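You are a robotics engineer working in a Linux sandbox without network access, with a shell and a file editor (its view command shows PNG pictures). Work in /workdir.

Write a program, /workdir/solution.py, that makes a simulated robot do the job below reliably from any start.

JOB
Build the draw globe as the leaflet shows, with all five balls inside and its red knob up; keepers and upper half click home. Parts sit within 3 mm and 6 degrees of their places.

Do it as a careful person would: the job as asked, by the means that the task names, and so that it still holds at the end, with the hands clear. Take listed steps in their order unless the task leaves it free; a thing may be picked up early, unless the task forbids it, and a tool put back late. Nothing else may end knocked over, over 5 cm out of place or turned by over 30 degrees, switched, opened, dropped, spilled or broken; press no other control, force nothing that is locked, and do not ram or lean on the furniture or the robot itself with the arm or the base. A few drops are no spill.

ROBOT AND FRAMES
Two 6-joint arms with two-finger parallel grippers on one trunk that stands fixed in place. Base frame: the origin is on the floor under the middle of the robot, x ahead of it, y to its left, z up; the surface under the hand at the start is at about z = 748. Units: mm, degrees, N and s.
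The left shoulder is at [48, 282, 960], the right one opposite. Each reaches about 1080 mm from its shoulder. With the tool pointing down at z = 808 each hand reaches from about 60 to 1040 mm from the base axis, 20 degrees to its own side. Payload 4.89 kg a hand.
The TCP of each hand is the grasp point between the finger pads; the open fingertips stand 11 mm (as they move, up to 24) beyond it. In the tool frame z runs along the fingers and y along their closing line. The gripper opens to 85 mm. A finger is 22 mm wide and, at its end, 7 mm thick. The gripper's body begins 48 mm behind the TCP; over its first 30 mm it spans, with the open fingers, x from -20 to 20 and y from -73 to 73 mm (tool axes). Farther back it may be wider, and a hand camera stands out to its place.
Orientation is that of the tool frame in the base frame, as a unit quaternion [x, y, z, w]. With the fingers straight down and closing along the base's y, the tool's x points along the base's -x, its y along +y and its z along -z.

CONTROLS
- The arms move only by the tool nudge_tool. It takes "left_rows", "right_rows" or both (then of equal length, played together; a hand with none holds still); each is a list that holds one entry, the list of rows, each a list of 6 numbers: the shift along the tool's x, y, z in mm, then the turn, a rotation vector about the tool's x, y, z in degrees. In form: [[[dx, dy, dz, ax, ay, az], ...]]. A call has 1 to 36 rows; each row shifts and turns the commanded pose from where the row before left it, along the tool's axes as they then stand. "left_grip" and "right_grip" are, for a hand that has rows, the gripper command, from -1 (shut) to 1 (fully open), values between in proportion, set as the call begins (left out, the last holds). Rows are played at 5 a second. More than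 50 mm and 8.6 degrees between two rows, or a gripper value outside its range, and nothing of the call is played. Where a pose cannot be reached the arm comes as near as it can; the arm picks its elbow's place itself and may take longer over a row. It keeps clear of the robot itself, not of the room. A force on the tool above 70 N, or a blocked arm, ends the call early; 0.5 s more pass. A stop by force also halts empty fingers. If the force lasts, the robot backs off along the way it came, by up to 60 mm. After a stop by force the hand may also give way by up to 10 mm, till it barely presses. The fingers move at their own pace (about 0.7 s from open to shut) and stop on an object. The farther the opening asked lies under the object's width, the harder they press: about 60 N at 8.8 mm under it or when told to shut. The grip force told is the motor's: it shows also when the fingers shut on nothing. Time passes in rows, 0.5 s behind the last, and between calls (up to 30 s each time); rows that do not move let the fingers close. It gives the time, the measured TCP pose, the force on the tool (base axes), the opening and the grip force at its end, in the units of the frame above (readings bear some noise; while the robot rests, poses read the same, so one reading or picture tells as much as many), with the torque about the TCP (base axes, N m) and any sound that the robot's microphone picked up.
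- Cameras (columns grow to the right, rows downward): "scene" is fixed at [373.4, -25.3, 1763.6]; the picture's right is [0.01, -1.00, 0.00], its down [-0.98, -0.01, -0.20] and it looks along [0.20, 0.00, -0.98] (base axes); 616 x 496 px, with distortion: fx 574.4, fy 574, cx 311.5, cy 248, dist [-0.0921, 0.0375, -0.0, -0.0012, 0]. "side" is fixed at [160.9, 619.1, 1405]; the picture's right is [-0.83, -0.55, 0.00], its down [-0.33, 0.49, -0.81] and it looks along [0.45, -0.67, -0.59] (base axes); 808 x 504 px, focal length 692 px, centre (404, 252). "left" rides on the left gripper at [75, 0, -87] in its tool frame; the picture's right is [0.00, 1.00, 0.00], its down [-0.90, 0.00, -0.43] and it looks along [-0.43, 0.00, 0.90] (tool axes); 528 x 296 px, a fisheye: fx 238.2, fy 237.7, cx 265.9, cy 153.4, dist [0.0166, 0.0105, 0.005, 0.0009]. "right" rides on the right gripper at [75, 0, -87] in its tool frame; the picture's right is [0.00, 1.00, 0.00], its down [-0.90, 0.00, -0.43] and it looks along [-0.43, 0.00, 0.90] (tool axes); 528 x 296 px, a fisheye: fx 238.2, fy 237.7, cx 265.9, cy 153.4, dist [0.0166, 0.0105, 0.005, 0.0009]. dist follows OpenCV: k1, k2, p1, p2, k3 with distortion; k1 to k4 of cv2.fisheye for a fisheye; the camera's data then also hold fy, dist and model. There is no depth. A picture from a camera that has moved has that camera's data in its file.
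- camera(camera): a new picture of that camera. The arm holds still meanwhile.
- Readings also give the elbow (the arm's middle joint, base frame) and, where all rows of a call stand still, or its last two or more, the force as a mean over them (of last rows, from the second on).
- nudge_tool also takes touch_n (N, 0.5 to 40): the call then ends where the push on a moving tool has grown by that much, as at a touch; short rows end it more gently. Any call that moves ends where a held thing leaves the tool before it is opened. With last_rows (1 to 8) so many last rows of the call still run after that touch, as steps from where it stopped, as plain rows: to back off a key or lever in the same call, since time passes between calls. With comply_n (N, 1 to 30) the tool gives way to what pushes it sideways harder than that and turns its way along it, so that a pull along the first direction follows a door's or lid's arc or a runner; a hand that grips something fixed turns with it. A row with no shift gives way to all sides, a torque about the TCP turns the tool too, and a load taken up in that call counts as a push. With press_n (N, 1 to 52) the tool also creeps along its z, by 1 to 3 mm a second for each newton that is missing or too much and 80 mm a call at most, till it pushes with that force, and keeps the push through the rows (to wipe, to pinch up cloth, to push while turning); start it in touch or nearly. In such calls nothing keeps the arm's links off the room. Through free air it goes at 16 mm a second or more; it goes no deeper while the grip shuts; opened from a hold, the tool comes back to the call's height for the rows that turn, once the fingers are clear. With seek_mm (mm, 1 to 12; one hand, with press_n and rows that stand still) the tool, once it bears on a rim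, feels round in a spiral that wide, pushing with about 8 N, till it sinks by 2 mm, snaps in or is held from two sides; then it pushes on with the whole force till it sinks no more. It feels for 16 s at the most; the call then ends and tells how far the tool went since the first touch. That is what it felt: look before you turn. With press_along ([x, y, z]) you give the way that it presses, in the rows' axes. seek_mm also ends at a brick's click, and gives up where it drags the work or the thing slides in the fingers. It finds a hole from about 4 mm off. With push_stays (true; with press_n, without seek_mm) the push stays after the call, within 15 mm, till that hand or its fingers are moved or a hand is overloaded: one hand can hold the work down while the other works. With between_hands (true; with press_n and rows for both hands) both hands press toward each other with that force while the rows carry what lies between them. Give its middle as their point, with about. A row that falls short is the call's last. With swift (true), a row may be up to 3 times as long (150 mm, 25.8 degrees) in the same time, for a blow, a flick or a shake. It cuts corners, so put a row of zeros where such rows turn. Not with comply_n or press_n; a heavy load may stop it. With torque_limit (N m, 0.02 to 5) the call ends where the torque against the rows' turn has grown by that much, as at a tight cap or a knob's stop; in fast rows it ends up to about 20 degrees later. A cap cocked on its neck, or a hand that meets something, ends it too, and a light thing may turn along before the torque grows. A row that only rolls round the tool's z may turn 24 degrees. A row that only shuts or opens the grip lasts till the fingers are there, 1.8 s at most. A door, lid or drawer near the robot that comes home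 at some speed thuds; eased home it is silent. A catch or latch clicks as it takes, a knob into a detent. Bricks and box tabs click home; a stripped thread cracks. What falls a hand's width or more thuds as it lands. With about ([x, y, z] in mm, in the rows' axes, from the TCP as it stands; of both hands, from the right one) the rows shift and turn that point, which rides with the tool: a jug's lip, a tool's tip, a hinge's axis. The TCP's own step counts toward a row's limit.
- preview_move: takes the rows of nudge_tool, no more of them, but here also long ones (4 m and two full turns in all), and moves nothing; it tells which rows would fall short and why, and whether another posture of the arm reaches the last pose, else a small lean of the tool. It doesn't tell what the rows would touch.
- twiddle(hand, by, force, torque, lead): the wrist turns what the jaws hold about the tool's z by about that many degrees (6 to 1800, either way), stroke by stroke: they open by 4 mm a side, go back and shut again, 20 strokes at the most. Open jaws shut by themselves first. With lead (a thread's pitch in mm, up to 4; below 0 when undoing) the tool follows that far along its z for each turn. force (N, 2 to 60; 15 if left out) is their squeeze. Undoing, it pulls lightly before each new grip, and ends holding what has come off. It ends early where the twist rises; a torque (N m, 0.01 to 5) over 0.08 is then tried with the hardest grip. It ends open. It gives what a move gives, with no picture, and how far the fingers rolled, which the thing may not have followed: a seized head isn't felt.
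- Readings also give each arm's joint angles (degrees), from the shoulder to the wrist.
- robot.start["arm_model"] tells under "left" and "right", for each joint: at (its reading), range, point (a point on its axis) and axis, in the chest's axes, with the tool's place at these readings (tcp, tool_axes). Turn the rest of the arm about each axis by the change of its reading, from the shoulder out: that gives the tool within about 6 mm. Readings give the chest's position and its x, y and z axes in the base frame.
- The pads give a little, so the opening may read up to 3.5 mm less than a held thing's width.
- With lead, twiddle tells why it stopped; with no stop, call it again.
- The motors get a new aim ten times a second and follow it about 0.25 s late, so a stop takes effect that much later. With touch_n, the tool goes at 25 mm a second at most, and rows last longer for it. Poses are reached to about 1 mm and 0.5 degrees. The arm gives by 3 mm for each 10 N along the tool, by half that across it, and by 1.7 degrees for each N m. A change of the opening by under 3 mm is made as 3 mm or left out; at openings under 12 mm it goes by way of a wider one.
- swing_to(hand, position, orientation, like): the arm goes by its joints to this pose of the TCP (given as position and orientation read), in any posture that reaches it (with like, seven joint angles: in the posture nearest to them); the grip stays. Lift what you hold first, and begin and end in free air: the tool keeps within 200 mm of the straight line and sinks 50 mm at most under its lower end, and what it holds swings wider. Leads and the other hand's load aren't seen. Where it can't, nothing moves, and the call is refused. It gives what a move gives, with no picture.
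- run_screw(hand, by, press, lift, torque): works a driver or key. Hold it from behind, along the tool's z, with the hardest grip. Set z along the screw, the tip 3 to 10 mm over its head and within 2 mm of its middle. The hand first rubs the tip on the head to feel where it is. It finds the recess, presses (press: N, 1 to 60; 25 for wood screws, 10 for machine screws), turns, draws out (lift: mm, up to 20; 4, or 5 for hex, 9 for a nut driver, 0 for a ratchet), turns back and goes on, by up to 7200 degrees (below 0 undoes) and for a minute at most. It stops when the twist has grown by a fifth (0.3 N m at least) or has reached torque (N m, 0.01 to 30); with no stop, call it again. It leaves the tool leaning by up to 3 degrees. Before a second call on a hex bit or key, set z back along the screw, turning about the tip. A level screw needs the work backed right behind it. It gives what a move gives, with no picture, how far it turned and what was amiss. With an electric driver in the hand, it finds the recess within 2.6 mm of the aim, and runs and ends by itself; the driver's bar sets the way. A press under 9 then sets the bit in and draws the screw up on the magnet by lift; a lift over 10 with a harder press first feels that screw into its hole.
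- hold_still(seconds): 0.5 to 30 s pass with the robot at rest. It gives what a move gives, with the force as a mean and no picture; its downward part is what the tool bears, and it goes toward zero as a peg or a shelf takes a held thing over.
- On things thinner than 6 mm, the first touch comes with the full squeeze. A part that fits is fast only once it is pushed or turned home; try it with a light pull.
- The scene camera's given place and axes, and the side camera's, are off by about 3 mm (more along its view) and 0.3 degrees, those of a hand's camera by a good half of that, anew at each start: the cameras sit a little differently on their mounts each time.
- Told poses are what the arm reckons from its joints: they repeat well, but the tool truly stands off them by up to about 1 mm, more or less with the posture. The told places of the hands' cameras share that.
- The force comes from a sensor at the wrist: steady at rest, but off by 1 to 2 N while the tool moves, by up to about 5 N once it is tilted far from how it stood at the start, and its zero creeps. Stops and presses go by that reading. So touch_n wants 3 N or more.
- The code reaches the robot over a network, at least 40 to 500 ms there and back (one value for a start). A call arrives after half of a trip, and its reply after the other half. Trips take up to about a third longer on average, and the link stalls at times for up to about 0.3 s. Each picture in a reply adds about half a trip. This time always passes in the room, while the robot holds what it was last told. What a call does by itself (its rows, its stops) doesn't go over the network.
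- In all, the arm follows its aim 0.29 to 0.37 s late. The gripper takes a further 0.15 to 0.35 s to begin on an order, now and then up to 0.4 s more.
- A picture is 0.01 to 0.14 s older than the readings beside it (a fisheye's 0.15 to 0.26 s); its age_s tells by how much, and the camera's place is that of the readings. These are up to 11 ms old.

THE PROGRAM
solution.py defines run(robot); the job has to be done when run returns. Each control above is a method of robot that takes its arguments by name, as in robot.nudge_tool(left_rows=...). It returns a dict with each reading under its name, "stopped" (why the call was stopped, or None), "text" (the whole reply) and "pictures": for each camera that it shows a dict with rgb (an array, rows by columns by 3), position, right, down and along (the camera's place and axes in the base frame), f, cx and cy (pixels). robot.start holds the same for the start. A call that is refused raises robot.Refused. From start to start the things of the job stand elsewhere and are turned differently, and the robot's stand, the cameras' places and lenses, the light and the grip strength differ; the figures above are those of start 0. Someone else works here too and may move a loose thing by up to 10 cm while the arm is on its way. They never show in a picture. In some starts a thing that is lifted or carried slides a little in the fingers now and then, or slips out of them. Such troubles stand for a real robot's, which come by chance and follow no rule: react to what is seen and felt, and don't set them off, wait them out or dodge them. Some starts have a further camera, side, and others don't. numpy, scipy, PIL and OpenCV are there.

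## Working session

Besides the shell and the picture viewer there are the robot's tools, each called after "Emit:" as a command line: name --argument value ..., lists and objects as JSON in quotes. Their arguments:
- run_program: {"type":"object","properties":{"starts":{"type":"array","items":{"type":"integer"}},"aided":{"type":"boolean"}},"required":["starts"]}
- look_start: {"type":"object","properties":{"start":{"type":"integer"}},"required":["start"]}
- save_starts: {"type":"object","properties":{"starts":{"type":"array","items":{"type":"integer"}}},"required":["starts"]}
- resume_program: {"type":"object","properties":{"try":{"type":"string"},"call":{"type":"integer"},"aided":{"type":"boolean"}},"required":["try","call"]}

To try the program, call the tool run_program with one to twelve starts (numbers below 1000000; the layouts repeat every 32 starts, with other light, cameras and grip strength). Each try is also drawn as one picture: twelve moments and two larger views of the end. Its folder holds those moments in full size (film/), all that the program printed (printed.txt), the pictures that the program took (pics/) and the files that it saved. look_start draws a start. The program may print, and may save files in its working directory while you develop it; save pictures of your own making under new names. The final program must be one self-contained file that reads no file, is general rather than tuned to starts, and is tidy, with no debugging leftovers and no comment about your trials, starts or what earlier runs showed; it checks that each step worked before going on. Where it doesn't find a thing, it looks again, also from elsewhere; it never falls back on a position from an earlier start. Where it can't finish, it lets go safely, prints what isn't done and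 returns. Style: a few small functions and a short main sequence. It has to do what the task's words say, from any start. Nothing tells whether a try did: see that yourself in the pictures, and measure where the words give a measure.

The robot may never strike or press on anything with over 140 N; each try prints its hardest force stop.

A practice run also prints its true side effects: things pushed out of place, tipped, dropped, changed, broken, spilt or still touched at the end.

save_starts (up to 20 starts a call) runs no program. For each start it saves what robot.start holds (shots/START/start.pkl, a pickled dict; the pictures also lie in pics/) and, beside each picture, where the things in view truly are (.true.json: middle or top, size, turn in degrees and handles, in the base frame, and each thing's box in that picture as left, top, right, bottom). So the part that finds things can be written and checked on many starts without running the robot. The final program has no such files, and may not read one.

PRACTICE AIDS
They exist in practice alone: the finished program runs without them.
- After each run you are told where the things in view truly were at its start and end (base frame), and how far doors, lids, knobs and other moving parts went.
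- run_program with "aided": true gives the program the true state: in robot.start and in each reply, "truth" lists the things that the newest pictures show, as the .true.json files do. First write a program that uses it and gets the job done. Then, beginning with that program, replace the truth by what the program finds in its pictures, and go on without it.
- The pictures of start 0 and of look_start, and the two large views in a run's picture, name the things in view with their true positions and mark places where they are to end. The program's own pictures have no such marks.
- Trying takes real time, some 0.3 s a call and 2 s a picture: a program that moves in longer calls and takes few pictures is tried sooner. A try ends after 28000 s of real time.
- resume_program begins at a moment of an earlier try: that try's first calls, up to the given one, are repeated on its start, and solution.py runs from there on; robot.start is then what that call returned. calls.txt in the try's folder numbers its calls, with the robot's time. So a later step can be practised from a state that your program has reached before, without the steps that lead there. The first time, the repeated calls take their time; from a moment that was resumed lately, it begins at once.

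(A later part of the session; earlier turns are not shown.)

```bash
cd /workdir && cat src/a_geometry.py src/e_arm.py src/f_plan.py
```

```text
"""Builds the draw globe: finds each part with the hand cameras, plans a grasp and fits it."""
import collections
import contextlib
import copy
import functools
import itertools

import cv2
import numpy as np
from scipy.sparse import csgraph, csr_array
from scipy.spatial import KDTree
from scipy.spatial.transform import Rotation

X, Y, Z = np.eye(3)
inv = np.linalg.inv


# ------------------------------------------------------------------ poses and solids

def pose(at=(0, 0, 0), turn=(0, 0, 0)):
    """A 4x4 pose from a place (mm) and a rotation vector (degrees)."""
    matrix = np.eye(4)
    matrix[:3, :3] = Rotation.from_rotvec(turn, degrees=True).as_matrix()
    matrix[:3, 3] = at
    return matrix


def turned(axis, degrees):
    return pose(turn=axis * degrees)


def turn_of(matrix):
    return Rotation.from_matrix(matrix[:3, :3]).as_rotvec(degrees=True)


def nudge(pivot, values):
    """The motion that shifts by three values and turns by three more, in the pivot's axes."""
    return pivot @ pose(values[:3], values[3:]) @ inv(pivot)


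def carry(frame, points):
    return points @ frame[:3, :3].T + frame[:3, 3]


def length(vectors):
    return np.sqrt(np.einsum('...i,...i->...', vectors, vectors))


def unit(vectors):
    return vectors / np.maximum(length(vectors), 1e-9)[..., None]


def box(x, y, z, frame=np.eye(4)):
    """A block; each extent is a (low, high) pair or a width about the middle."""
    spans = np.array([s if np.ndim(s) else (-s / 2, s / 2) for s in (x, y, z)], float)
    return 'box', frame @ pose(spans.mean(1)), np.diff(spans)[:, 0] / 2


def rod(radius, span, frame=np.eye(4)):
    """A cylinder along the frame's z."""
    return ('rod',) + box(2 * radius, 2 * radius, span, frame)[1:]


def ball(radius, at=(0, 0, 0)):
    return 'ball', pose(at), np.full(3, float(radius))


def solid_distance(solid, points):
    kind, frame, half = solid
    local = (points - frame[:3, 3]) @ frame[:3, :3]
    if kind == 'ball':
        return length(local) - half[0]
    if kind == 'rod':
        local[..., 0] = local[..., 1] = length(local[..., :2])
    over = np.abs(local) - half
    inside = np.minimum(np.maximum(np.maximum(over[..., 0], over[..., 1]), over[..., 2]), 0)
    return length(np.maximum(over[..., kind == 'rod':], 0)) + inside


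def solid_edges(solid, step):
    """Points on a solid's edges: rows of place, tangent and the two faces' normals."""
    kind, frame, half = solid
    rows = []
    if kind == 'box':
        for (t, a, b), i, j in itertools.product([(X, Y, Z), (Y, Z, X), (Z, X, Y)], (-1, 1), (-1, 1)):
            count = max(2, round(2 * half @ t / step))
            rows += [[(t * ((2 * k + 1) / count - 1) + i * a + j * b) * half, t, i * a, j * b]
                     for k in range(count)]
    if kind == 'rod':
        for angle, i in itertools.product(np.arange(0, 2 * np.pi, step / half[0]), (-1, 1)):
            out = X * np.cos(angle) + Y * np.sin(angle)
            rows.append([(out + i * Z) * half, np.cross(Z, out), out, i * Z])
    rows = np.reshape(rows, (-1, 4, 3)) @ frame[:3, :3].T
    rows[:, 0] += frame[:3, 3]
    return rows


def solid_skin(solid, step):
    """Points on a solid's curved faces: rows of place and normal."""
    kind, frame, half = solid
    rows = np.zeros((0, 2, 3))
    if kind == 'rod':
        count = max(2, round(2 * half[2] / step))
        angle, height = np.meshgrid(np.arange(36) * np.pi / 18, (2 * np.arange(count) + 1) / count - 1)
        out = np.stack([np.cos(angle), np.sin(angle), 0 * angle], -1).reshape(-1, 3)
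        rows = np.stack([(out + height.reshape(-1, 1) * Z) * half, out], 1)
    if kind == 'ball':
        height = np.linspace(-1, 1, 400)
        angle, across = np.arange(400) * 2.39996, np.sqrt(1 - height ** 2)
        out = np.stack([across * np.cos(angle), across * np.sin(angle), height], 1)
        rows = np.stack([out * half, out], 1)
    rows = rows @ frame[:3, :3].T
    rows[:, 0] += frame[:3, 3]
    return rows


class Shape:
    """Solids less holes. `marks` only add edges; `bulk` only takes up room (glass, margins)."""

    def __init__(self, solids, holes=(), marks=(), bulk=(), step=3.0):
        self.solids, self.holes, self.bulk = list(solids), list(holes), list(bulk)
        self.marks, self.step = list(marks), step
        corners = np.array(list(itertools.product((-1, 1), repeat=3)))
        corners = np.vstack([carry(frame, corners * half) for _, frame, half in self.solids + self.bulk])
        self.bounds = box(*zip(corners.min(0), corners.max(0)))

    def distance(self, points, with_bulk=False):
        solids = self.solids + self.bulk * with_bulk
        result = np.min([solid_distance(s, points) for s in solids], 0, initial=1e4)
        for hole in self.holes:
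            result = np.maximum(result, -solid_distance(hole, points))
        return result

    def surface(self, step):
        """Points all over the outside, about `step` apart."""
        points = []
        for kind, frame, half in self.solids + self.bulk:
            grid = itertools.product(*[np.linspace(-1, 1, max(2, round(2 * h / step) + 1)) for h in half])
            cube = np.array([p for p in grid if np.abs(p).max() == 1])
            rounded = slice({'box': 0, 'rod': 2, 'ball': 3}[kind])
            cube[:, rounded] = unit(cube[:, rounded]) * np.abs(cube[:, rounded]).max(1, keepdims=True, initial=0)
            points.append(carry(frame, cube * half))
        points = np.vstack(points)
        return points[np.abs(self.distance(points, True)) < 0.05]

    def points(self):
        return self.surface(1.5 + length(self.bounds[2]) / 12)

    def filled(self):
        return Shape(self.solids + self.bulk)

    def hulls(self):
        return [Shape([solid]).surface(max(10, solid[2].max() / 8)) for solid in self.solids]

    def creases(self):
        rows = np.vstack([solid_edges(s, self.step) for s in self.solids + self.holes])
        filled = sum(self.distance(rows[:, 0] + 0.1 * (i * rows[:, 2] + j * rows[:, 3])) < 0
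                     for i in (-1, 1) for j in (-1, 1))
        marked = [solid_edges(s, self.step) for s in self.marks]
        return np.vstack([rows[filled % 2 == 1]] + marked)[:, :2]

    def skin(self):
        rows = np.vstack([solid_skin(s, self.step) for s in self.solids])
        return rows[np.abs(self.distance(rows[:, 0])) < 0.05]


class Thing:
    """A shape at a pose; `doubt` is by how many mm it may really stand out beyond that."""

    def __init__(self, shape, where, doubt=1.0):
        self.shape, self.pose, self.doubt = shape, where, doubt

    @property
    def middle(self):
        return carry(self.pose, self.shape.bounds[1][:3, 3])

    def distance(self, points, with_bulk=False, reach=40):
        """Distance from the thing; beyond `reach` that from its bounding box will do."""
        local = carry(inv(self.pose), points)
        result = solid_distance(self.shape.bounds, local)
        near = result < reach
        if near.any():
            result[near] = self.shape.distance(local[near], with_bulk)
        return result


def distance(things, points, with_bulk=False):
    result = np.full(points.shape[:-1], 1e4)
    for thing in things:
        result = np.minimum(result, thing.distance(points, with_bulk))
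    return result


# ------------------------------------------------------------------ the arms

SLIDE = 25  # how far a carried part may sink in the fingers unnoticed


class Trouble(Exception):
    """A step that did not go as planned."""


def blend(start, goal, spin, step):
    """Poses on the straight way to `goal`, going round by `spin` degrees about the tool's z."""
    swing = turn_of(inv(start) @ goal @ turned(Z, -spin))
    shift = goal[:3, 3] - start[:3, 3]
    count = int(max(length(shift) / step, (length(swing) + abs(spin)) / 7.5)) + 1
    return [pose(t * shift) @ start @ pose(turn=t * swing) @ turned(Z, t * spin)
            for t in np.arange(1, count + 1) / count]


def straightened(tool):
    """The tool pose swung the short way till its fingers point down."""
    swing = np.degrees(np.arccos(-tool[2, 2].clip(-1, 1))) * unit(np.cross(Z, -tool[2, :3]))
    return tool @ pose(turn=swing)


def cheapest_path(spots, costs, reach):
    """The spots, from the first to the second by steps within `reach`, over which the costs sum to least."""
    one, other = KDTree(spots).query_pairs(reach, output_type='ndarray').T
    steps = length(spots[one] - spots[other]) * (costs[one] + costs[other]) + 1e-6
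    _, onward = csgraph.dijkstra(csr_array((steps, (one, other)), (len(spots),) * 2), False, 1, True)
    path = [0]
    while path[-1] > 1 or len(path) == 1:
        path.append(onward[path[-1]])
    return path


def layer(height, doubt):
    """The room over the table in which something might stand unseen."""
    return Thing(Shape([box(4000, 4000, (0, height))]), pose(TABLE_HEIGHT * Z), doubt)


class Arm:
    """One arm: where it can reach, what room it takes up, and its calls to the robot."""

    def __init__(self, robot, name):
        self.robot, self.name = robot, name
        self.side = 1 if name == 'left' else -1
        self.mount, self.offset, self.bias = CAMERA_MOUNT, np.zeros(3), np.zeros(3)
        self.reading, self.clicked = robot.start, False
        self.load = self.hold = self.grasp_view = None
        self.snags = []  # tool poses at which a grasp was tried in vain
        self.tool = self.measured

        model = robot.start['arm_model'][name]
        points, sideways = np.array(model['point']), np.array(model['axis'][1])
        in_plane = points - np.outer(points @ sideways, sideways)
        self.shoulder = points[0] + robot.start['chest position']
        self.offsets = (points[[1, 3, 4, 5]] - points[0]) @ sideways
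        self.upper_arm, self.forearm = length(in_plane[3] - in_plane[1]), length(in_plane[4] - in_plane[3])
        self.hand = abs((points[5] - model['tcp']) @ model['axis'][6])
        self.wrist = length(np.cross(points[5] - model['tcp'], model['axis'][6]))

    @property
    def gap(self):
        return self.reading[f'{self.name}_finger_gap']

    @property
    def squeezing(self):
        return self.reading[f'{self.name}_gripper_force'] > 10

    @property
    def measured(self):
        turn = Rotation.from_quat(self.reading[f'{self.name}_orientation']).as_rotvec(degrees=True)
        return pose(self.reading[f'{self.name}_position'] + self.offset + self.bias, turn)

    def look(self):
        """Takes a picture; its place also tells the tool's pose more finely than the readings do."""
        view = View(self.robot.camera(camera=self.name)['pictures'][self.name], self)
        self.bias = self.bias + 0.5 * (view.tool[:3, 3] - self.measured[:3, 3])
        self.follow(view.tool)
        return view

    def follow(self, tool):
        self.tool = tool
        if self.load:
            self.load.pose = tool @ self.hold

    def posture(self, tools):
        """For tool poses: how far out of reach (below 0 if within), the last joint's angle, and the
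        joints' places."""
        axis, centre = tools[:, :3, 2], tools[:, :3, 3] - self.hand * tools[:, :3, 2]
        out = centre - self.shoulder
        radius = np.maximum(length(out[:, :2]), 140)
        heading = np.arctan2(out[:, 1], out[:, 0]) - np.arcsin(self.offsets[3] / radius)
        ahead = np.outer(np.cos(heading), X) + np.outer(np.sin(heading), Y)
        sideways = np.cross(Z, ahead)
        link = np.cross(axis, sideways)
        slant, link = length(link), unit(link)
        twist = np.degrees(np.arctan2((np.cross(link, -tools[:, :3, 0]) * axis).sum(1),
                                      (link * -tools[:, :3, 0]).sum(1)))
        wrist = centre - self.wrist * link
        reach = wrist - self.offsets[3] * sideways - self.shoulder
        span = length(reach)
        along = (self.upper_arm ** 2 - self.forearm ** 2 + span ** 2) / (2 * span)
        rise = np.sqrt((self.upper_arm ** 2 - along ** 2).clip(0))
        elbow = self.shoulder + along[:, None] * unit(reach) + rise[:, None] * np.cross(unit(reach), sideways)
        excess = np.max([span / (self.upper_arm + self.forearm) - 0.975, 1 - span / 240, 1 - radius / 260,
                         np.abs(twist) / 165 - 1, 0.3 - slant, -0.2 - (link * ahead).sum(1)], 0)
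        upper, middle, lower, _ = self.offsets[:, None, None] * sideways
        chain = [self.shoulder + upper, elbow + upper, elbow + middle, self.shoulder + reach + lower,
                 wrist, centre, centre + 65 * axis]
        return excess, twist, np.stack(chain, 1)

    def strain(self, tools):
        """How awkward tool poses are: far tilted, far twisted or out of reach."""
        excess, twist, _ = self.posture(tools)
        tilt = np.degrees(np.arccos(-tools[:, 2, 2].clip(-1, 1)))
        strain = (tilt / 45) ** 2 / 2 + (tilt / 60) ** 6 + (twist / 155) ** 8
        return np.where((excess < 0) & (tilt < 85), strain, np.inf)

    def risk(self, tools, things, gap=None, coarseness=1):
        """For each tool pose: 0 with arm, hand and load far from the things, 1 at a touch."""
        tools = np.reshape(tools, (-1, 4, 4))
        excess, _, chain = self.posture(tools)
        shares = np.linspace(0, 1, 5)[:, None, None, None]
        links = chain[:, :-1] * shares + chain[:, 1:] * (1 - shares)
        points = gripper_points(round(self.gap if gap is None else gap), coarseness)
        if self.load and gap is None:
            load = carry(self.hold, self.load.shape.points[::coarseness])
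            points = np.vstack([points, np.pad(load, ((0, 0), (0, 1)))])
        placed = points[:, :3] @ tools[:, :3, :3].transpose(0, 2, 1) + tools[:, None, :3, 3]
        total = 40 * excess.clip(0)
        for thing in things:
            room = (thing.distance(links, True, reach=110) - 70).min((0, 2))
            near = thing.distance(placed[:, ::len(points) // 35], reach=-np.inf).min(1) < 70
            room[near] = np.minimum(room[near], (thing.distance(placed[near], True) - points[:, 3]).min(1))
            total += np.where(room > 0, np.exp(-room.clip(0) / thing.doubt), 1 - room)
        return total

    def way(self, start, goal, step):
        twists = self.posture(np.array([start, goal]))[1]
        return blend(start, goal, twists[1] - twists[0], step)

    def play(self, tools, settle=2, gap=None, **options):
        """Runs through the poses; tells whether it got through without being stopped."""
        steps = [inv(a) @ b for a, b in zip([self.tool, *tools], tools)]
        rows = [[*map(float, step[:3, 3]), *map(float, turn_of(step))] for step in steps] + [[0.0] * 6] * settle
        if gap is not None:
            options[f'{self.name}_grip'] = float(np.clip(gap / 42.5 - 1, -1, 1))
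        for first in range(0, len(rows), 36):
            try:
                self.reading = self.robot.nudge_tool(**{f'{self.name}_rows': [rows[first:first + 36]]}, **options)
            except self.robot.Refused as refusal:
                self.follow(self.measured)
                raise Trouble(f'a move was refused: {refusal}') from refusal
            self.clicked |= 'snap' in str(self.reading.get('heard'))
            if self.reading['stopped']:
                break
        goal = [self.tool, *tools][-1]
        error = inv(goal) @ self.measured
        astray = max(length(error[:3, 3]), length(turn_of(error))) > 1.5
        self.follow(self.measured if astray or self.reading['stopped'] or 'press_n' in options else goal)
        if self.load and self.gap < 4:
            part, self.load = self.load, None
            part.pose = pose((*part.middle[:2], TABLE_HEIGHT + 10))
            raise Trouble('it slipped out of the fingers')
        return not self.reading['stopped']

    def move(self, goal, step=30, **options):
        return self.play(self.way(self.tool, goal, step), **options)

    def shift(self, offset, step=15, **options):
        return self.move(pose(offset) @ self.tool, step, **options)

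    def set_gap(self, gap):
        self.play([], settle=1, gap=gap)

    def press(self, force, direction, **options):
        self.play([], settle=6, press_n=force, press_along=(direction @ self.tool[:3, :3]).tolist(), **options)

    def route(self, goal, things, overhead):
        """The lowest way to `goal` that is clear of the things: straight if short, else up, across and
        down; from under something, the hand first draws back along its fingers."""
        far = length((goal - self.tool)[:3, 3]) > 130
        allowed = 0.05 + 1.2 * self.risk([self.tool, goal], things).max()
        best, heights = (allowed + 0.7, None), np.arange(min(self.tool[2, 3], goal[2, 3]), 1200, 25)
        for start, upright, height in itertools.product(self.tool @ [np.eye(4), pose(-60 * Z)], (False, True), heights):
            raised = [pose(Z * max(0, height - end[2, 3])) @ end for end in (start, goal)]
            across = [straightened(end) for end in raised] if upright else raised
            corners = [self.tool, start, raised[0], *across, raised[1], goal]
            legs = [leg for leg in zip(corners, corners[1:]) if not np.allclose(*leg)] or [(goal, goal)]
            crossing = np.array([across[0], *self.way(*across, 20)])
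            risk = far * self.risk(crossing, [overhead], self.gap, 3).max()
            if self.load and risk < best[0]:
                risk += min(0.3, self.risk(pose(-SLIDE * Z) @ crossing, things, coarseness=3).max())
            if risk < best[0]:
                risk += self.risk([tool for leg in legs for tool in self.way(*leg, 12)], things).max()
            if risk < best[0]:
                best = risk, [tool for leg in legs for tool in (*self.way(*leg, 20 if self.load else 40), leg[1])][:-1]
            if risk < allowed:
                break
        if best[1] is None:
            raise Trouble(f'the {self.name} arm has no clear way')
        return best[1]


# ------------------------------------------------------------------ choosing a grasp

Grasp = collections.namedtuple('Grasp', 'cost arm part grip width way seat', defaults=[None] * 4)
PLAY = 10
STANDOFF = 32
GOOD, FAIR, HOPELESS = 8, 11, 22


def upward(tool):
    """A short step up, as nearly upright as the space between the pads allows."""
    return 35 * unit(Z - tool[:3, 1] * tool[2, 1])


def way_out(arm, part, tool, gap, things):
    """The risk and the step of the safer way between a grip on the part and free air: upward, or,
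    from under an overhang, back along the fingers."""
    def risk(way):
        gone = np.array([0, 10, 25, 50, 75, 100, 130, 160])
        tools = [pose(min(100, mm) * unit(way) + max(0, mm - 100) * Z) @ tool for mm in gone]
        hand = np.array([carry(on_way, gripper_points(gap)[::3, :3]) for on_way in tools[1:5]])
        return arm.risk(tools, things, gap) + 3 * (part.distance(hand, True).min() < 0.5)

    up, back = risk(upward(tool)), -100 * tool[:3, 2]
    best = up.max(), upward(tool)
    if up.max() > arm.risk([tool], things, gap)[0] + 0.3:
        room = distance(things, carry(part.pose, part.shape.points) + np.linspace(0, back, 8)[:, None], True).min(1)
        if room.min() >= min(0, room[0]):
            best = min(best, (risk(back).max() + 0.3, back), key=lambda choice: choice[0])
    return best


def awkwardness(arm, tools):
    """The arm's strain at the tool poses, which it must also be able to reach from well above."""
    flat = tools.reshape(-1, 4, 4)
    above = flat.copy()
    above[:, 2, 3] = (flat[:, 2, 3] + 60).clip(TABLE_HEIGHT + 240)
    return np.maximum(arm.strain(flat), arm.strain(above)).reshape(tools.shape[:-2])


def best_seat(arm, places, width, entry, things, limit=HOPELESS):
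    """Of the tool poses at which a held part could be let go: the least cost, and which it is."""
    strains, best = awkwardness(arm, places), (np.inf, 0)
    least = strains + 10 * arm.risk(places, things, width + PLAY, 3)
    for tried, index in enumerate(np.argsort(least)):
        if least[index] >= min(limit, best[0] - 0.5 * tried):
            break
        way = [pose(offset) @ places[index] for offset in
               (0 * Z, STANDOFF / 2 * entry, STANDOFF * entry, STANDOFF * entry + 40 * Z, upward(places[index]))]
        risk = max(arm.risk(way[:4], things, width).max(), arm.risk(way[::4], things, width + PLAY).max())
        best = min(best, (strains[index] + 10 * risk, index))
    return best


def best_grasp(arm, part, seats, entry, things):
    """The safest grip that takes the part from where it lies to one of the seats."""
    grips, widths, contacts = part.kind.grips
    seats = part.kind.all_ways(seats)
    picks, places = part.pose @ grips, seats @ grips[:, None]
    at_part = awkwardness(arm, picks) + 4 * (1 - contacts)
    for snag in arm.snags:
        at_part += 5 * (length((picks - snag)[:, :3, 3]) + 20 * length((picks - snag)[:, :3, 2]) < 8)
    least = at_part + awkwardness(arm, places).min(1)
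    for width in set(widths):
        some = (widths == width) & (least < HOPELESS)
        least[some] += 10 * arm.risk(picks[some], things, width + PLAY, 3)
    best = Grasp(HOPELESS, arm, part)
    for tried, i in enumerate(np.argsort(least)[:200]):
        if least[i] >= best.cost - 0.02 * tried * (best.grip is not None):
            break
        risk, way = way_out(arm, part, picks[i], widths[i] + PLAY, things)
        cost = at_part[i] + 10 * max(risk, arm.risk([picks[i], pose(way) @ picks[i]], things, widths[i]).max())
        more, j = best_seat(arm, places[i], widths[i], entry, things, best.cost - cost)
        if cost + more < best.cost:
            best = Grasp(cost + more, arm, part, grips[i], widths[i], way, seats[j])
    return best
```

```bash
cd /workdir && cat src/g_cell.py
```

```text
# ------------------------------------------------------------------ keeping track of the scene

SURVEY = [(-30, 280, 90), (-30, 90, 90), (60, 60, 15), (60, 250, 15),
          (-90, 250, -15), (-90, 60, -15), (-30, 200, -90), (-30, 40, -90)]


def hand_down(at, yaw=0, tilt=0):
    return pose(at, yaw * Z) @ DOWN @ turned(Y, tilt)


def gaze(point, reach, yaw, tilt):
    """The tool pose that puts the point in the middle of its camera's picture."""
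    return hand_down(point, yaw, tilt) @ pose(turn=turn_of(CAMERA_MOUNT)) @ pose(-reach * Z) @ inv(CAMERA_MOUNT)


class Cell:
    """The two arms, and what is known to stand before them."""

    def __init__(self, robot):
        self.arms = Arm(robot, 'left'), Arm(robot, 'right')
        self.table = Thing(TABLE, pose((450, 0, TABLE_HEIGHT)))
        self.bench = self.base = None
        self.around, self.parts, self.lost = [], [], []
        self.phantoms = collections.deque(maxlen=3)  # finds that a close look did not bear out
        self.survey_spins = itertools.cycle((0, 12, -12))

    def loose(self, kind):
        return [part for part in self.parts if part.kind is kind and not part.fitted]

    def fitted(self, kind):
        return [part for part in self.parts if part.kind is kind and part.fitted]

    def lacking(self, kind):
        return len(PLACES[kind]) - len(self.fitted(kind))

    def lose(self, part):
        """Counts a part as missing until a search tells where it is."""
        self.parts.remove(part)
        self.lost.append(part)

    def place_of(self, part):
        return min(PLACES[part.kind], key=lambda place: part.kind.apart(part.pose, self.base.pose @ place)[0])

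    def misfit(self, part):
        """The shift, in the base's axes, and the angle by which a part is off its place."""
        here, place = inv(self.base.pose) @ part.pose, self.place_of(part)
        return Thing(part.shape, here).middle - Thing(part.shape, place).middle, part.kind.apart(here, place)[1]

    @property
    def finished_globe(self):
        return [Thing(kind.shape, self.base.pose @ place) for kind in PLACES for place in PLACES[kind][:2]]

    @property
    def globe(self):
        """The base and the parts that are built onto it."""
        return [part for part in self.parts if part.fitted and part.kind is not BALLS]

    @property
    def supports(self):
        trays = [thing for thing in self.around if thing.shape is OTHER_TRAY]
        return [thing for thing in (self.table, self.bench, *trays, *self.globe) if thing]

    @property
    def overhead(self):
        return layer(140 if self.lacking(UPRIGHTS) else 100, 3)

    def things(self, *but):
        loose = [part for part in self.parts if not part.fitted]
        return [thing for thing in dict.fromkeys(self.supports + self.around + loose) if thing not in but]

    def evidence(self, views, region, step, *but):
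        backdrop = [thing for thing in self.things(self.table, *but) if thing.shape is not SHIRTS]
        return Evidence(views, region, step, [thing for thing in self.supports if thing not in but], backdrop)

    def go(self, arm, goal, way=None):
        if not arm.play(way or arm.route(goal, self.things(arm.load), self.overhead)):
            arm.play([])
            raise Trouble(f'the {arm.name} arm was stopped on its way')

    def fall_hazard(self, points):
        """How bad a fall from these points would be: the worse the higher, over anything that a part would
        bounce off, and near the table's edge."""
        beneath = distance(self.things(*(arm.load for arm in self.arms)), points * (1, 1, 0) + (TABLE_HEIGHT + 50) * Z)
        edge = ramp(carry(inv(self.table.pose), points)[:, 0], -110, -200)
        return (points[:, 2] - TABLE_HEIGHT).clip(10) * (1 + 3 * ramp(beneath, 35, 10) + 2 * edge)

    def bring(self, arm, goal):
        """Carries the held part low and round the taller things, if there is a clear way so."""
        things, ends = self.things(arm.load), np.array([arm.tool[:3, 3], goal[:3, 3]])
        spots = np.vstack([ends, ends[0] + 25 * np.mgrid[-28:29, -28:29, -4:11].reshape(3, -1).T])
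        apart = length(spots[:, None, :2] - ends[:, :2]) + 1
        near = (apart.sum(1) < apart[0].sum() + 200) & (np.abs(spots[:, 2] - ends[:, 2].max() + 60) < 120)
        near[:2] = True
        turns = np.array([arm.tool, *arm.way(arm.tool, goal, 5)])
        tools = turns[np.rint((apart[near, 0] / apart[near].sum(1)) * (len(turns) - 1)).astype(int)]
        tools[:, :3, 3], tools[:2] = spots[near], (arm.tool, goal)
        wary = [Thing(thing.shape, thing.pose, 5) for thing in things] + [layer(20, 4)]
        costs = self.fall_hazard(carry(inv(arm.tool), arm.load.middle) @ tools[:, :3, :3].transpose(0, 2, 1) + spots[near])
        corners = tools[cheapest_path(spots[near], costs * (1 + 100 * arm.risk(tools, wary, coarseness=5)), 44)]
        legs = list(zip(corners, corners[1:]))
        risks = arm.risk([arm.tool, *(tool for leg in legs for tool in arm.way(*leg, 9))], things)
        clear = risks.max() < 0.05 + 1.2 * risks[[0, -1]].max()
        self.go(arm, goal, clear and [tool for leg in legs for tool in arm.way(*leg, 26)])

    def park(self, arm):
        goal = hand_down((480, 560 * arm.side, 1120))
        if length(arm.tool[:3, 3] - goal[:3, 3]) > 20:
            self.go(arm, goal)
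            if not arm.load:
                arm.set_gap(85)

    def nearer_arm(self, point):
        return self.arms[int(point[1] < 0)]

    def make_way(self, arm):
        self.park(self.arms[self.arms[0] is arm])

    def look_at(self, arm, point, yaws, reach=240, at=()):
        """Pictures of a point from about these directions, taken with the hand overhead."""
        self.make_way(arm)
        spin, tilt, back = np.array(list(itertools.product(ALL_ROUND, (0, -15, 15), (0, 30, 60, 100)))).T
        things, views = self.things(arm.load), []
        for yaw in yaws:
            tools = np.array([gaze(point, *choice) for choice in zip(reach + back, yaw + spin, tilt)])
            rays = point + np.linspace(0.12, 0.9, 25)[:, None, None] * ((tools @ CAMERA_MOUNT)[:, :3, 3] - point)
            hidden = (distance(self.things(arm.load, *at), rays) < 6).any(0)
            cost = (spin / 45) ** 2 + np.abs(tilt) / 30 + back / 60 + 2 * hidden + arm.strain(tools)
            self.go(arm, tools[np.argmin(cost + 30 * arm.risk(tools, things + [self.overhead]))])
            views.append(arm.look())
        return views


def find_bench(cell):
    """Looks down from high up until the trays are found, and sets out what stands by them."""
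    views = []
    for ahead in 560, 700, 450:
        for arm in cell.arms:
            arm.shift((1100 - arm.tool[2, 3]) * Z, 40, gap=85)
            arm.move(hand_down((ahead, 260 * arm.side, 1100)), 40)
            views.append(arm.look())
        region = box((300, 1050), 1300, (TABLE_HEIGHT - 8, TABLE_HEIGHT + 32))
        bench, like = cell.evidence(views, region, 4).find(BENCHES, [], 4)
        if like > LIKELY:
            cell.bench, cell.table.pose, bench.doubt = bench, bench.pose, 1
            leaflets = [Thing(LEAFLET, bench.pose @ pose(y * Y), 4) for y in range(-81, 82, 3)]
            cell.around = [Thing(SHIRTS, bench.pose, 2), Thing(OTHER_KIT, bench.pose, 3), Thing(OTHER_TRAY, bench.pose),
                           max(leaflets, key=lambda leaflet: edge_share([leaflet], views))]
            return views
    raise Trouble('the bench with the kit was not found')


def survey(cell):
    """Pictures of the whole bench, from slightly other places each time."""
    views, spin = [], next(cell.survey_spins)
    for arm in cell.arms:
        side = arm.side * np.sign(cell.bench.pose[1, 1])
        for x, y, yaw in SURVEY:
            point = carry(cell.bench.pose, x * X + y * side * Y)
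            views += cell.look_at(arm, point, [yaw * arm.side + spin], 300)
    return views


def skirt_base(cell):
    """Pictures of the ground on the four sides of the base, which the globe hides from most places."""
    views, sides = [], carry(cell.base.pose, np.array([110 * X, -110 * X, 70 * Y, -70 * Y]))
    for point in sorted(sides, key=lambda point: point[1]):
        inward = cell.base.pose[:3, 3] - point
        with contextlib.suppress(Trouble):
            views += cell.look_at(cell.nearer_arm(point), point, [np.degrees(np.arctan2(inward[1], inward[0]))])
    return views


def plate_side(base, views, things):
    """Above 0 if the brass name plate is on the base's -y face, below 0 if on the other."""
    lead = 0
    for side in -1, 1:
        face = base.pose @ pose(55 * side * Y)
        facing = [view for view in views if side * unit(carry(inv(face), view.camera[:3, 3]))[1] > 0.25]
        plate, blank = (colour_at(carry(base.pose, np.array([(x, 55.3 * side, z) for x in xs for z in (9, 12, 15)])),
                                  WOOD, facing, things) for xs in (range(-40, 41, 4), (-85, -75, -65, 65, 75, 85)))
        if len(plate) > 40 and len(blank) > 8:
            lead -= side * (np.mean(plate) - np.mean(blank) - 0.3)
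    return lead


def find_base(cell, views):
    """Finds the base and which way it faces, and tunes both cameras on it and on the trays."""
    for _ in range(3):
        base, like = cell.evidence(views, box((-210, 170), 600, (-8, 32), cell.bench.pose), 4).find(BASES, [], 3)
        lead = plate_side(base, views, [base, *cell.things()])
        if like > LIKELY and abs(lead) > 0.15:
            break
        views += survey(cell)
    else:
        raise Trouble('the base, or its name plate, was not found')
    base.pose, base.fitted, base.doubt = base.pose @ turned(Z, 180 * (lead < 0)), True, 1
    cell.base, cell.parts = base, [base]
    refine([cell.bench], views, [base], SLIDING)
    for arm in cell.arms:
        calibrate(arm, [view for view in views if view.arm is arm], [cell.bench, base])
    refine([base], views, [], SLIDING)


def read_turn(cell, part, views):
    """Settles the turn of a round part, which its outline hardly tells."""
    if part.kind is WHEELS:
        read_roll(part, views)
    if part.kind is BALLS:
        part.pose = pose(part.middle, turn_of(cell.bench.pose))
    if part.kind is LOWER_HALVES:
        scan(part, [part.pose @ turned(Z, angle) for angle in np.arange(0, 180, 1.5)], views, cell.things(part))
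        refine([part], views, cell.things(part), SLIDING)


def take_stock(cell, views, width=840):
    """Finds all the loose parts afresh, the large ones first."""
    cell.parts = [part for part in cell.parts if part.fitted]
    evidence = cell.evidence(views, box((-216, 220), width, (-7.5, 135), cell.bench.pose), 3)
    evidence.explain(cell.phantoms)
    for kind in UPPER_HALVES, LOWER_HALVES, UPRIGHTS, WHEELS, KEEPERS, BALLS:
        for _ in range(cell.lacking(kind)):
            part, like = evidence.find(kind, cell.things())
            if like > LIKELY / 2:
                read_turn(cell, part, nearest_views(views, part.middle))
                cell.parts.append(part)
                evidence.explain([part])


def relocate(cell, part, views):
    """Fits a loose part to new views, searching round its place if need be; gives its likeness."""
    others = cell.things(part)
    refine([part], views, others, part.kind.slack)
    part.settle(cell.supports)
    like = np.nan_to_num(likeness(part, views, others))
    size = part.kind.size
    for reach, step, enough in (size + 130, 3, SURE if part.missed else LIKELY), (size + 15, 1 + size / 40, SURE):
        if like > enough:
            continue
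        region = box(2 * reach, 2 * reach, (-7.5, min(150, part.middle[2] - TABLE_HEIGHT + reach)),
                     pose((*part.middle[:2], TABLE_HEIGHT)))
        found, found_like = cell.evidence(views, region, step, part).find(part.kind, others)
        if found_like > max(like, LIKELY / 2):
            part.pose, like = found.pose, found_like
    read_turn(cell, part, views)
    return like


def inspect(cell, arm, part):
    """Looks closely at a loose part and checks on its neighbours, any of which may have been moved."""
    expected = part.pose
    for _ in range(3):
        point = part.middle
        views = cell.look_at(arm, point, (100 * arm.side, 0, -100 * arm.side), at=[part])
        for other in [other for other in cell.parts if not other.fitted and other is not part]:
            if length(other.middle - point) < 170 and likeness(other, views, cell.things()) < LIKELY:
                if relocate(cell, other, views) < LIKELY:
                    cell.parts.remove(other)
        if relocate(cell, part, views) < LIKELY and length(part.middle - point) < 25:
            break
        if length(part.middle - point) < 25:
            return views
    part.pose = expected
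    cell.lose(part)
    raise Trouble('it is not where it was')


def follow_base(cell, views):
    """Fits the base to new views and takes the globe along; tells whether it was still about there."""
    base, before, others = cell.base, cell.base.pose, cell.things(cell.base)
    scan(base, [before @ pose(shift * X) for shift in range(-20, 21)], views, others)
    refine([base], views, others, SLIDING)
    like = np.nan_to_num(likeness(base, views, others))
    if like < SURE:
        evidence = cell.evidence(views, box(460, 400, (-8, 32), before), 4, *cell.globe)
        found, found_like = evidence.find(BASES, cell.things(*cell.globe), 3)
        better = found_like > max(LIKELY, like)
        base.pose = found.pose @ turned(Z, 180 * (found.pose[:3, 0] @ before[:3, 0] < 0)) if better else before
    for part in cell.globe[1:]:
        part.pose = base.pose @ inv(before) @ part.pose
    return like >= SURE


def check_globe(cell, arm):
    """Looks at the globe as it stands, finds it again if it was moved, and fits its parts anew."""
    for _ in range(3):
        point = carry(cell.base.pose, 37 * Z * min(3, len(cell.globe) - 1))
        views = cell.look_at(arm, point, (70 * arm.side, -70 * arm.side), 240, cell.globe)
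        if follow_base(cell, views):
            break
    for part in cell.globe[1:]:
        place, others = cell.base.pose @ cell.place_of(part), cell.things(part)
        plays = [turned(Y, way / 2) if part.kind is UPRIGHTS else pose(way * X)
                 for way in range(-6, 17 if part.kind is WHEELS else 7)]
        scan(part, place @ plays, views, others)
        if part.kind is UPPER_HALVES:
            scan(part, part.pose @ [turned(X, roll) for roll in np.arange(-10, 10.1, 0.5)], views, others)
        refine([part], views, others, (1, 1, FIXED, 0.5, 1, 0.5), pose(part.pose[:3, 3], turn_of(place)))
    return views
```

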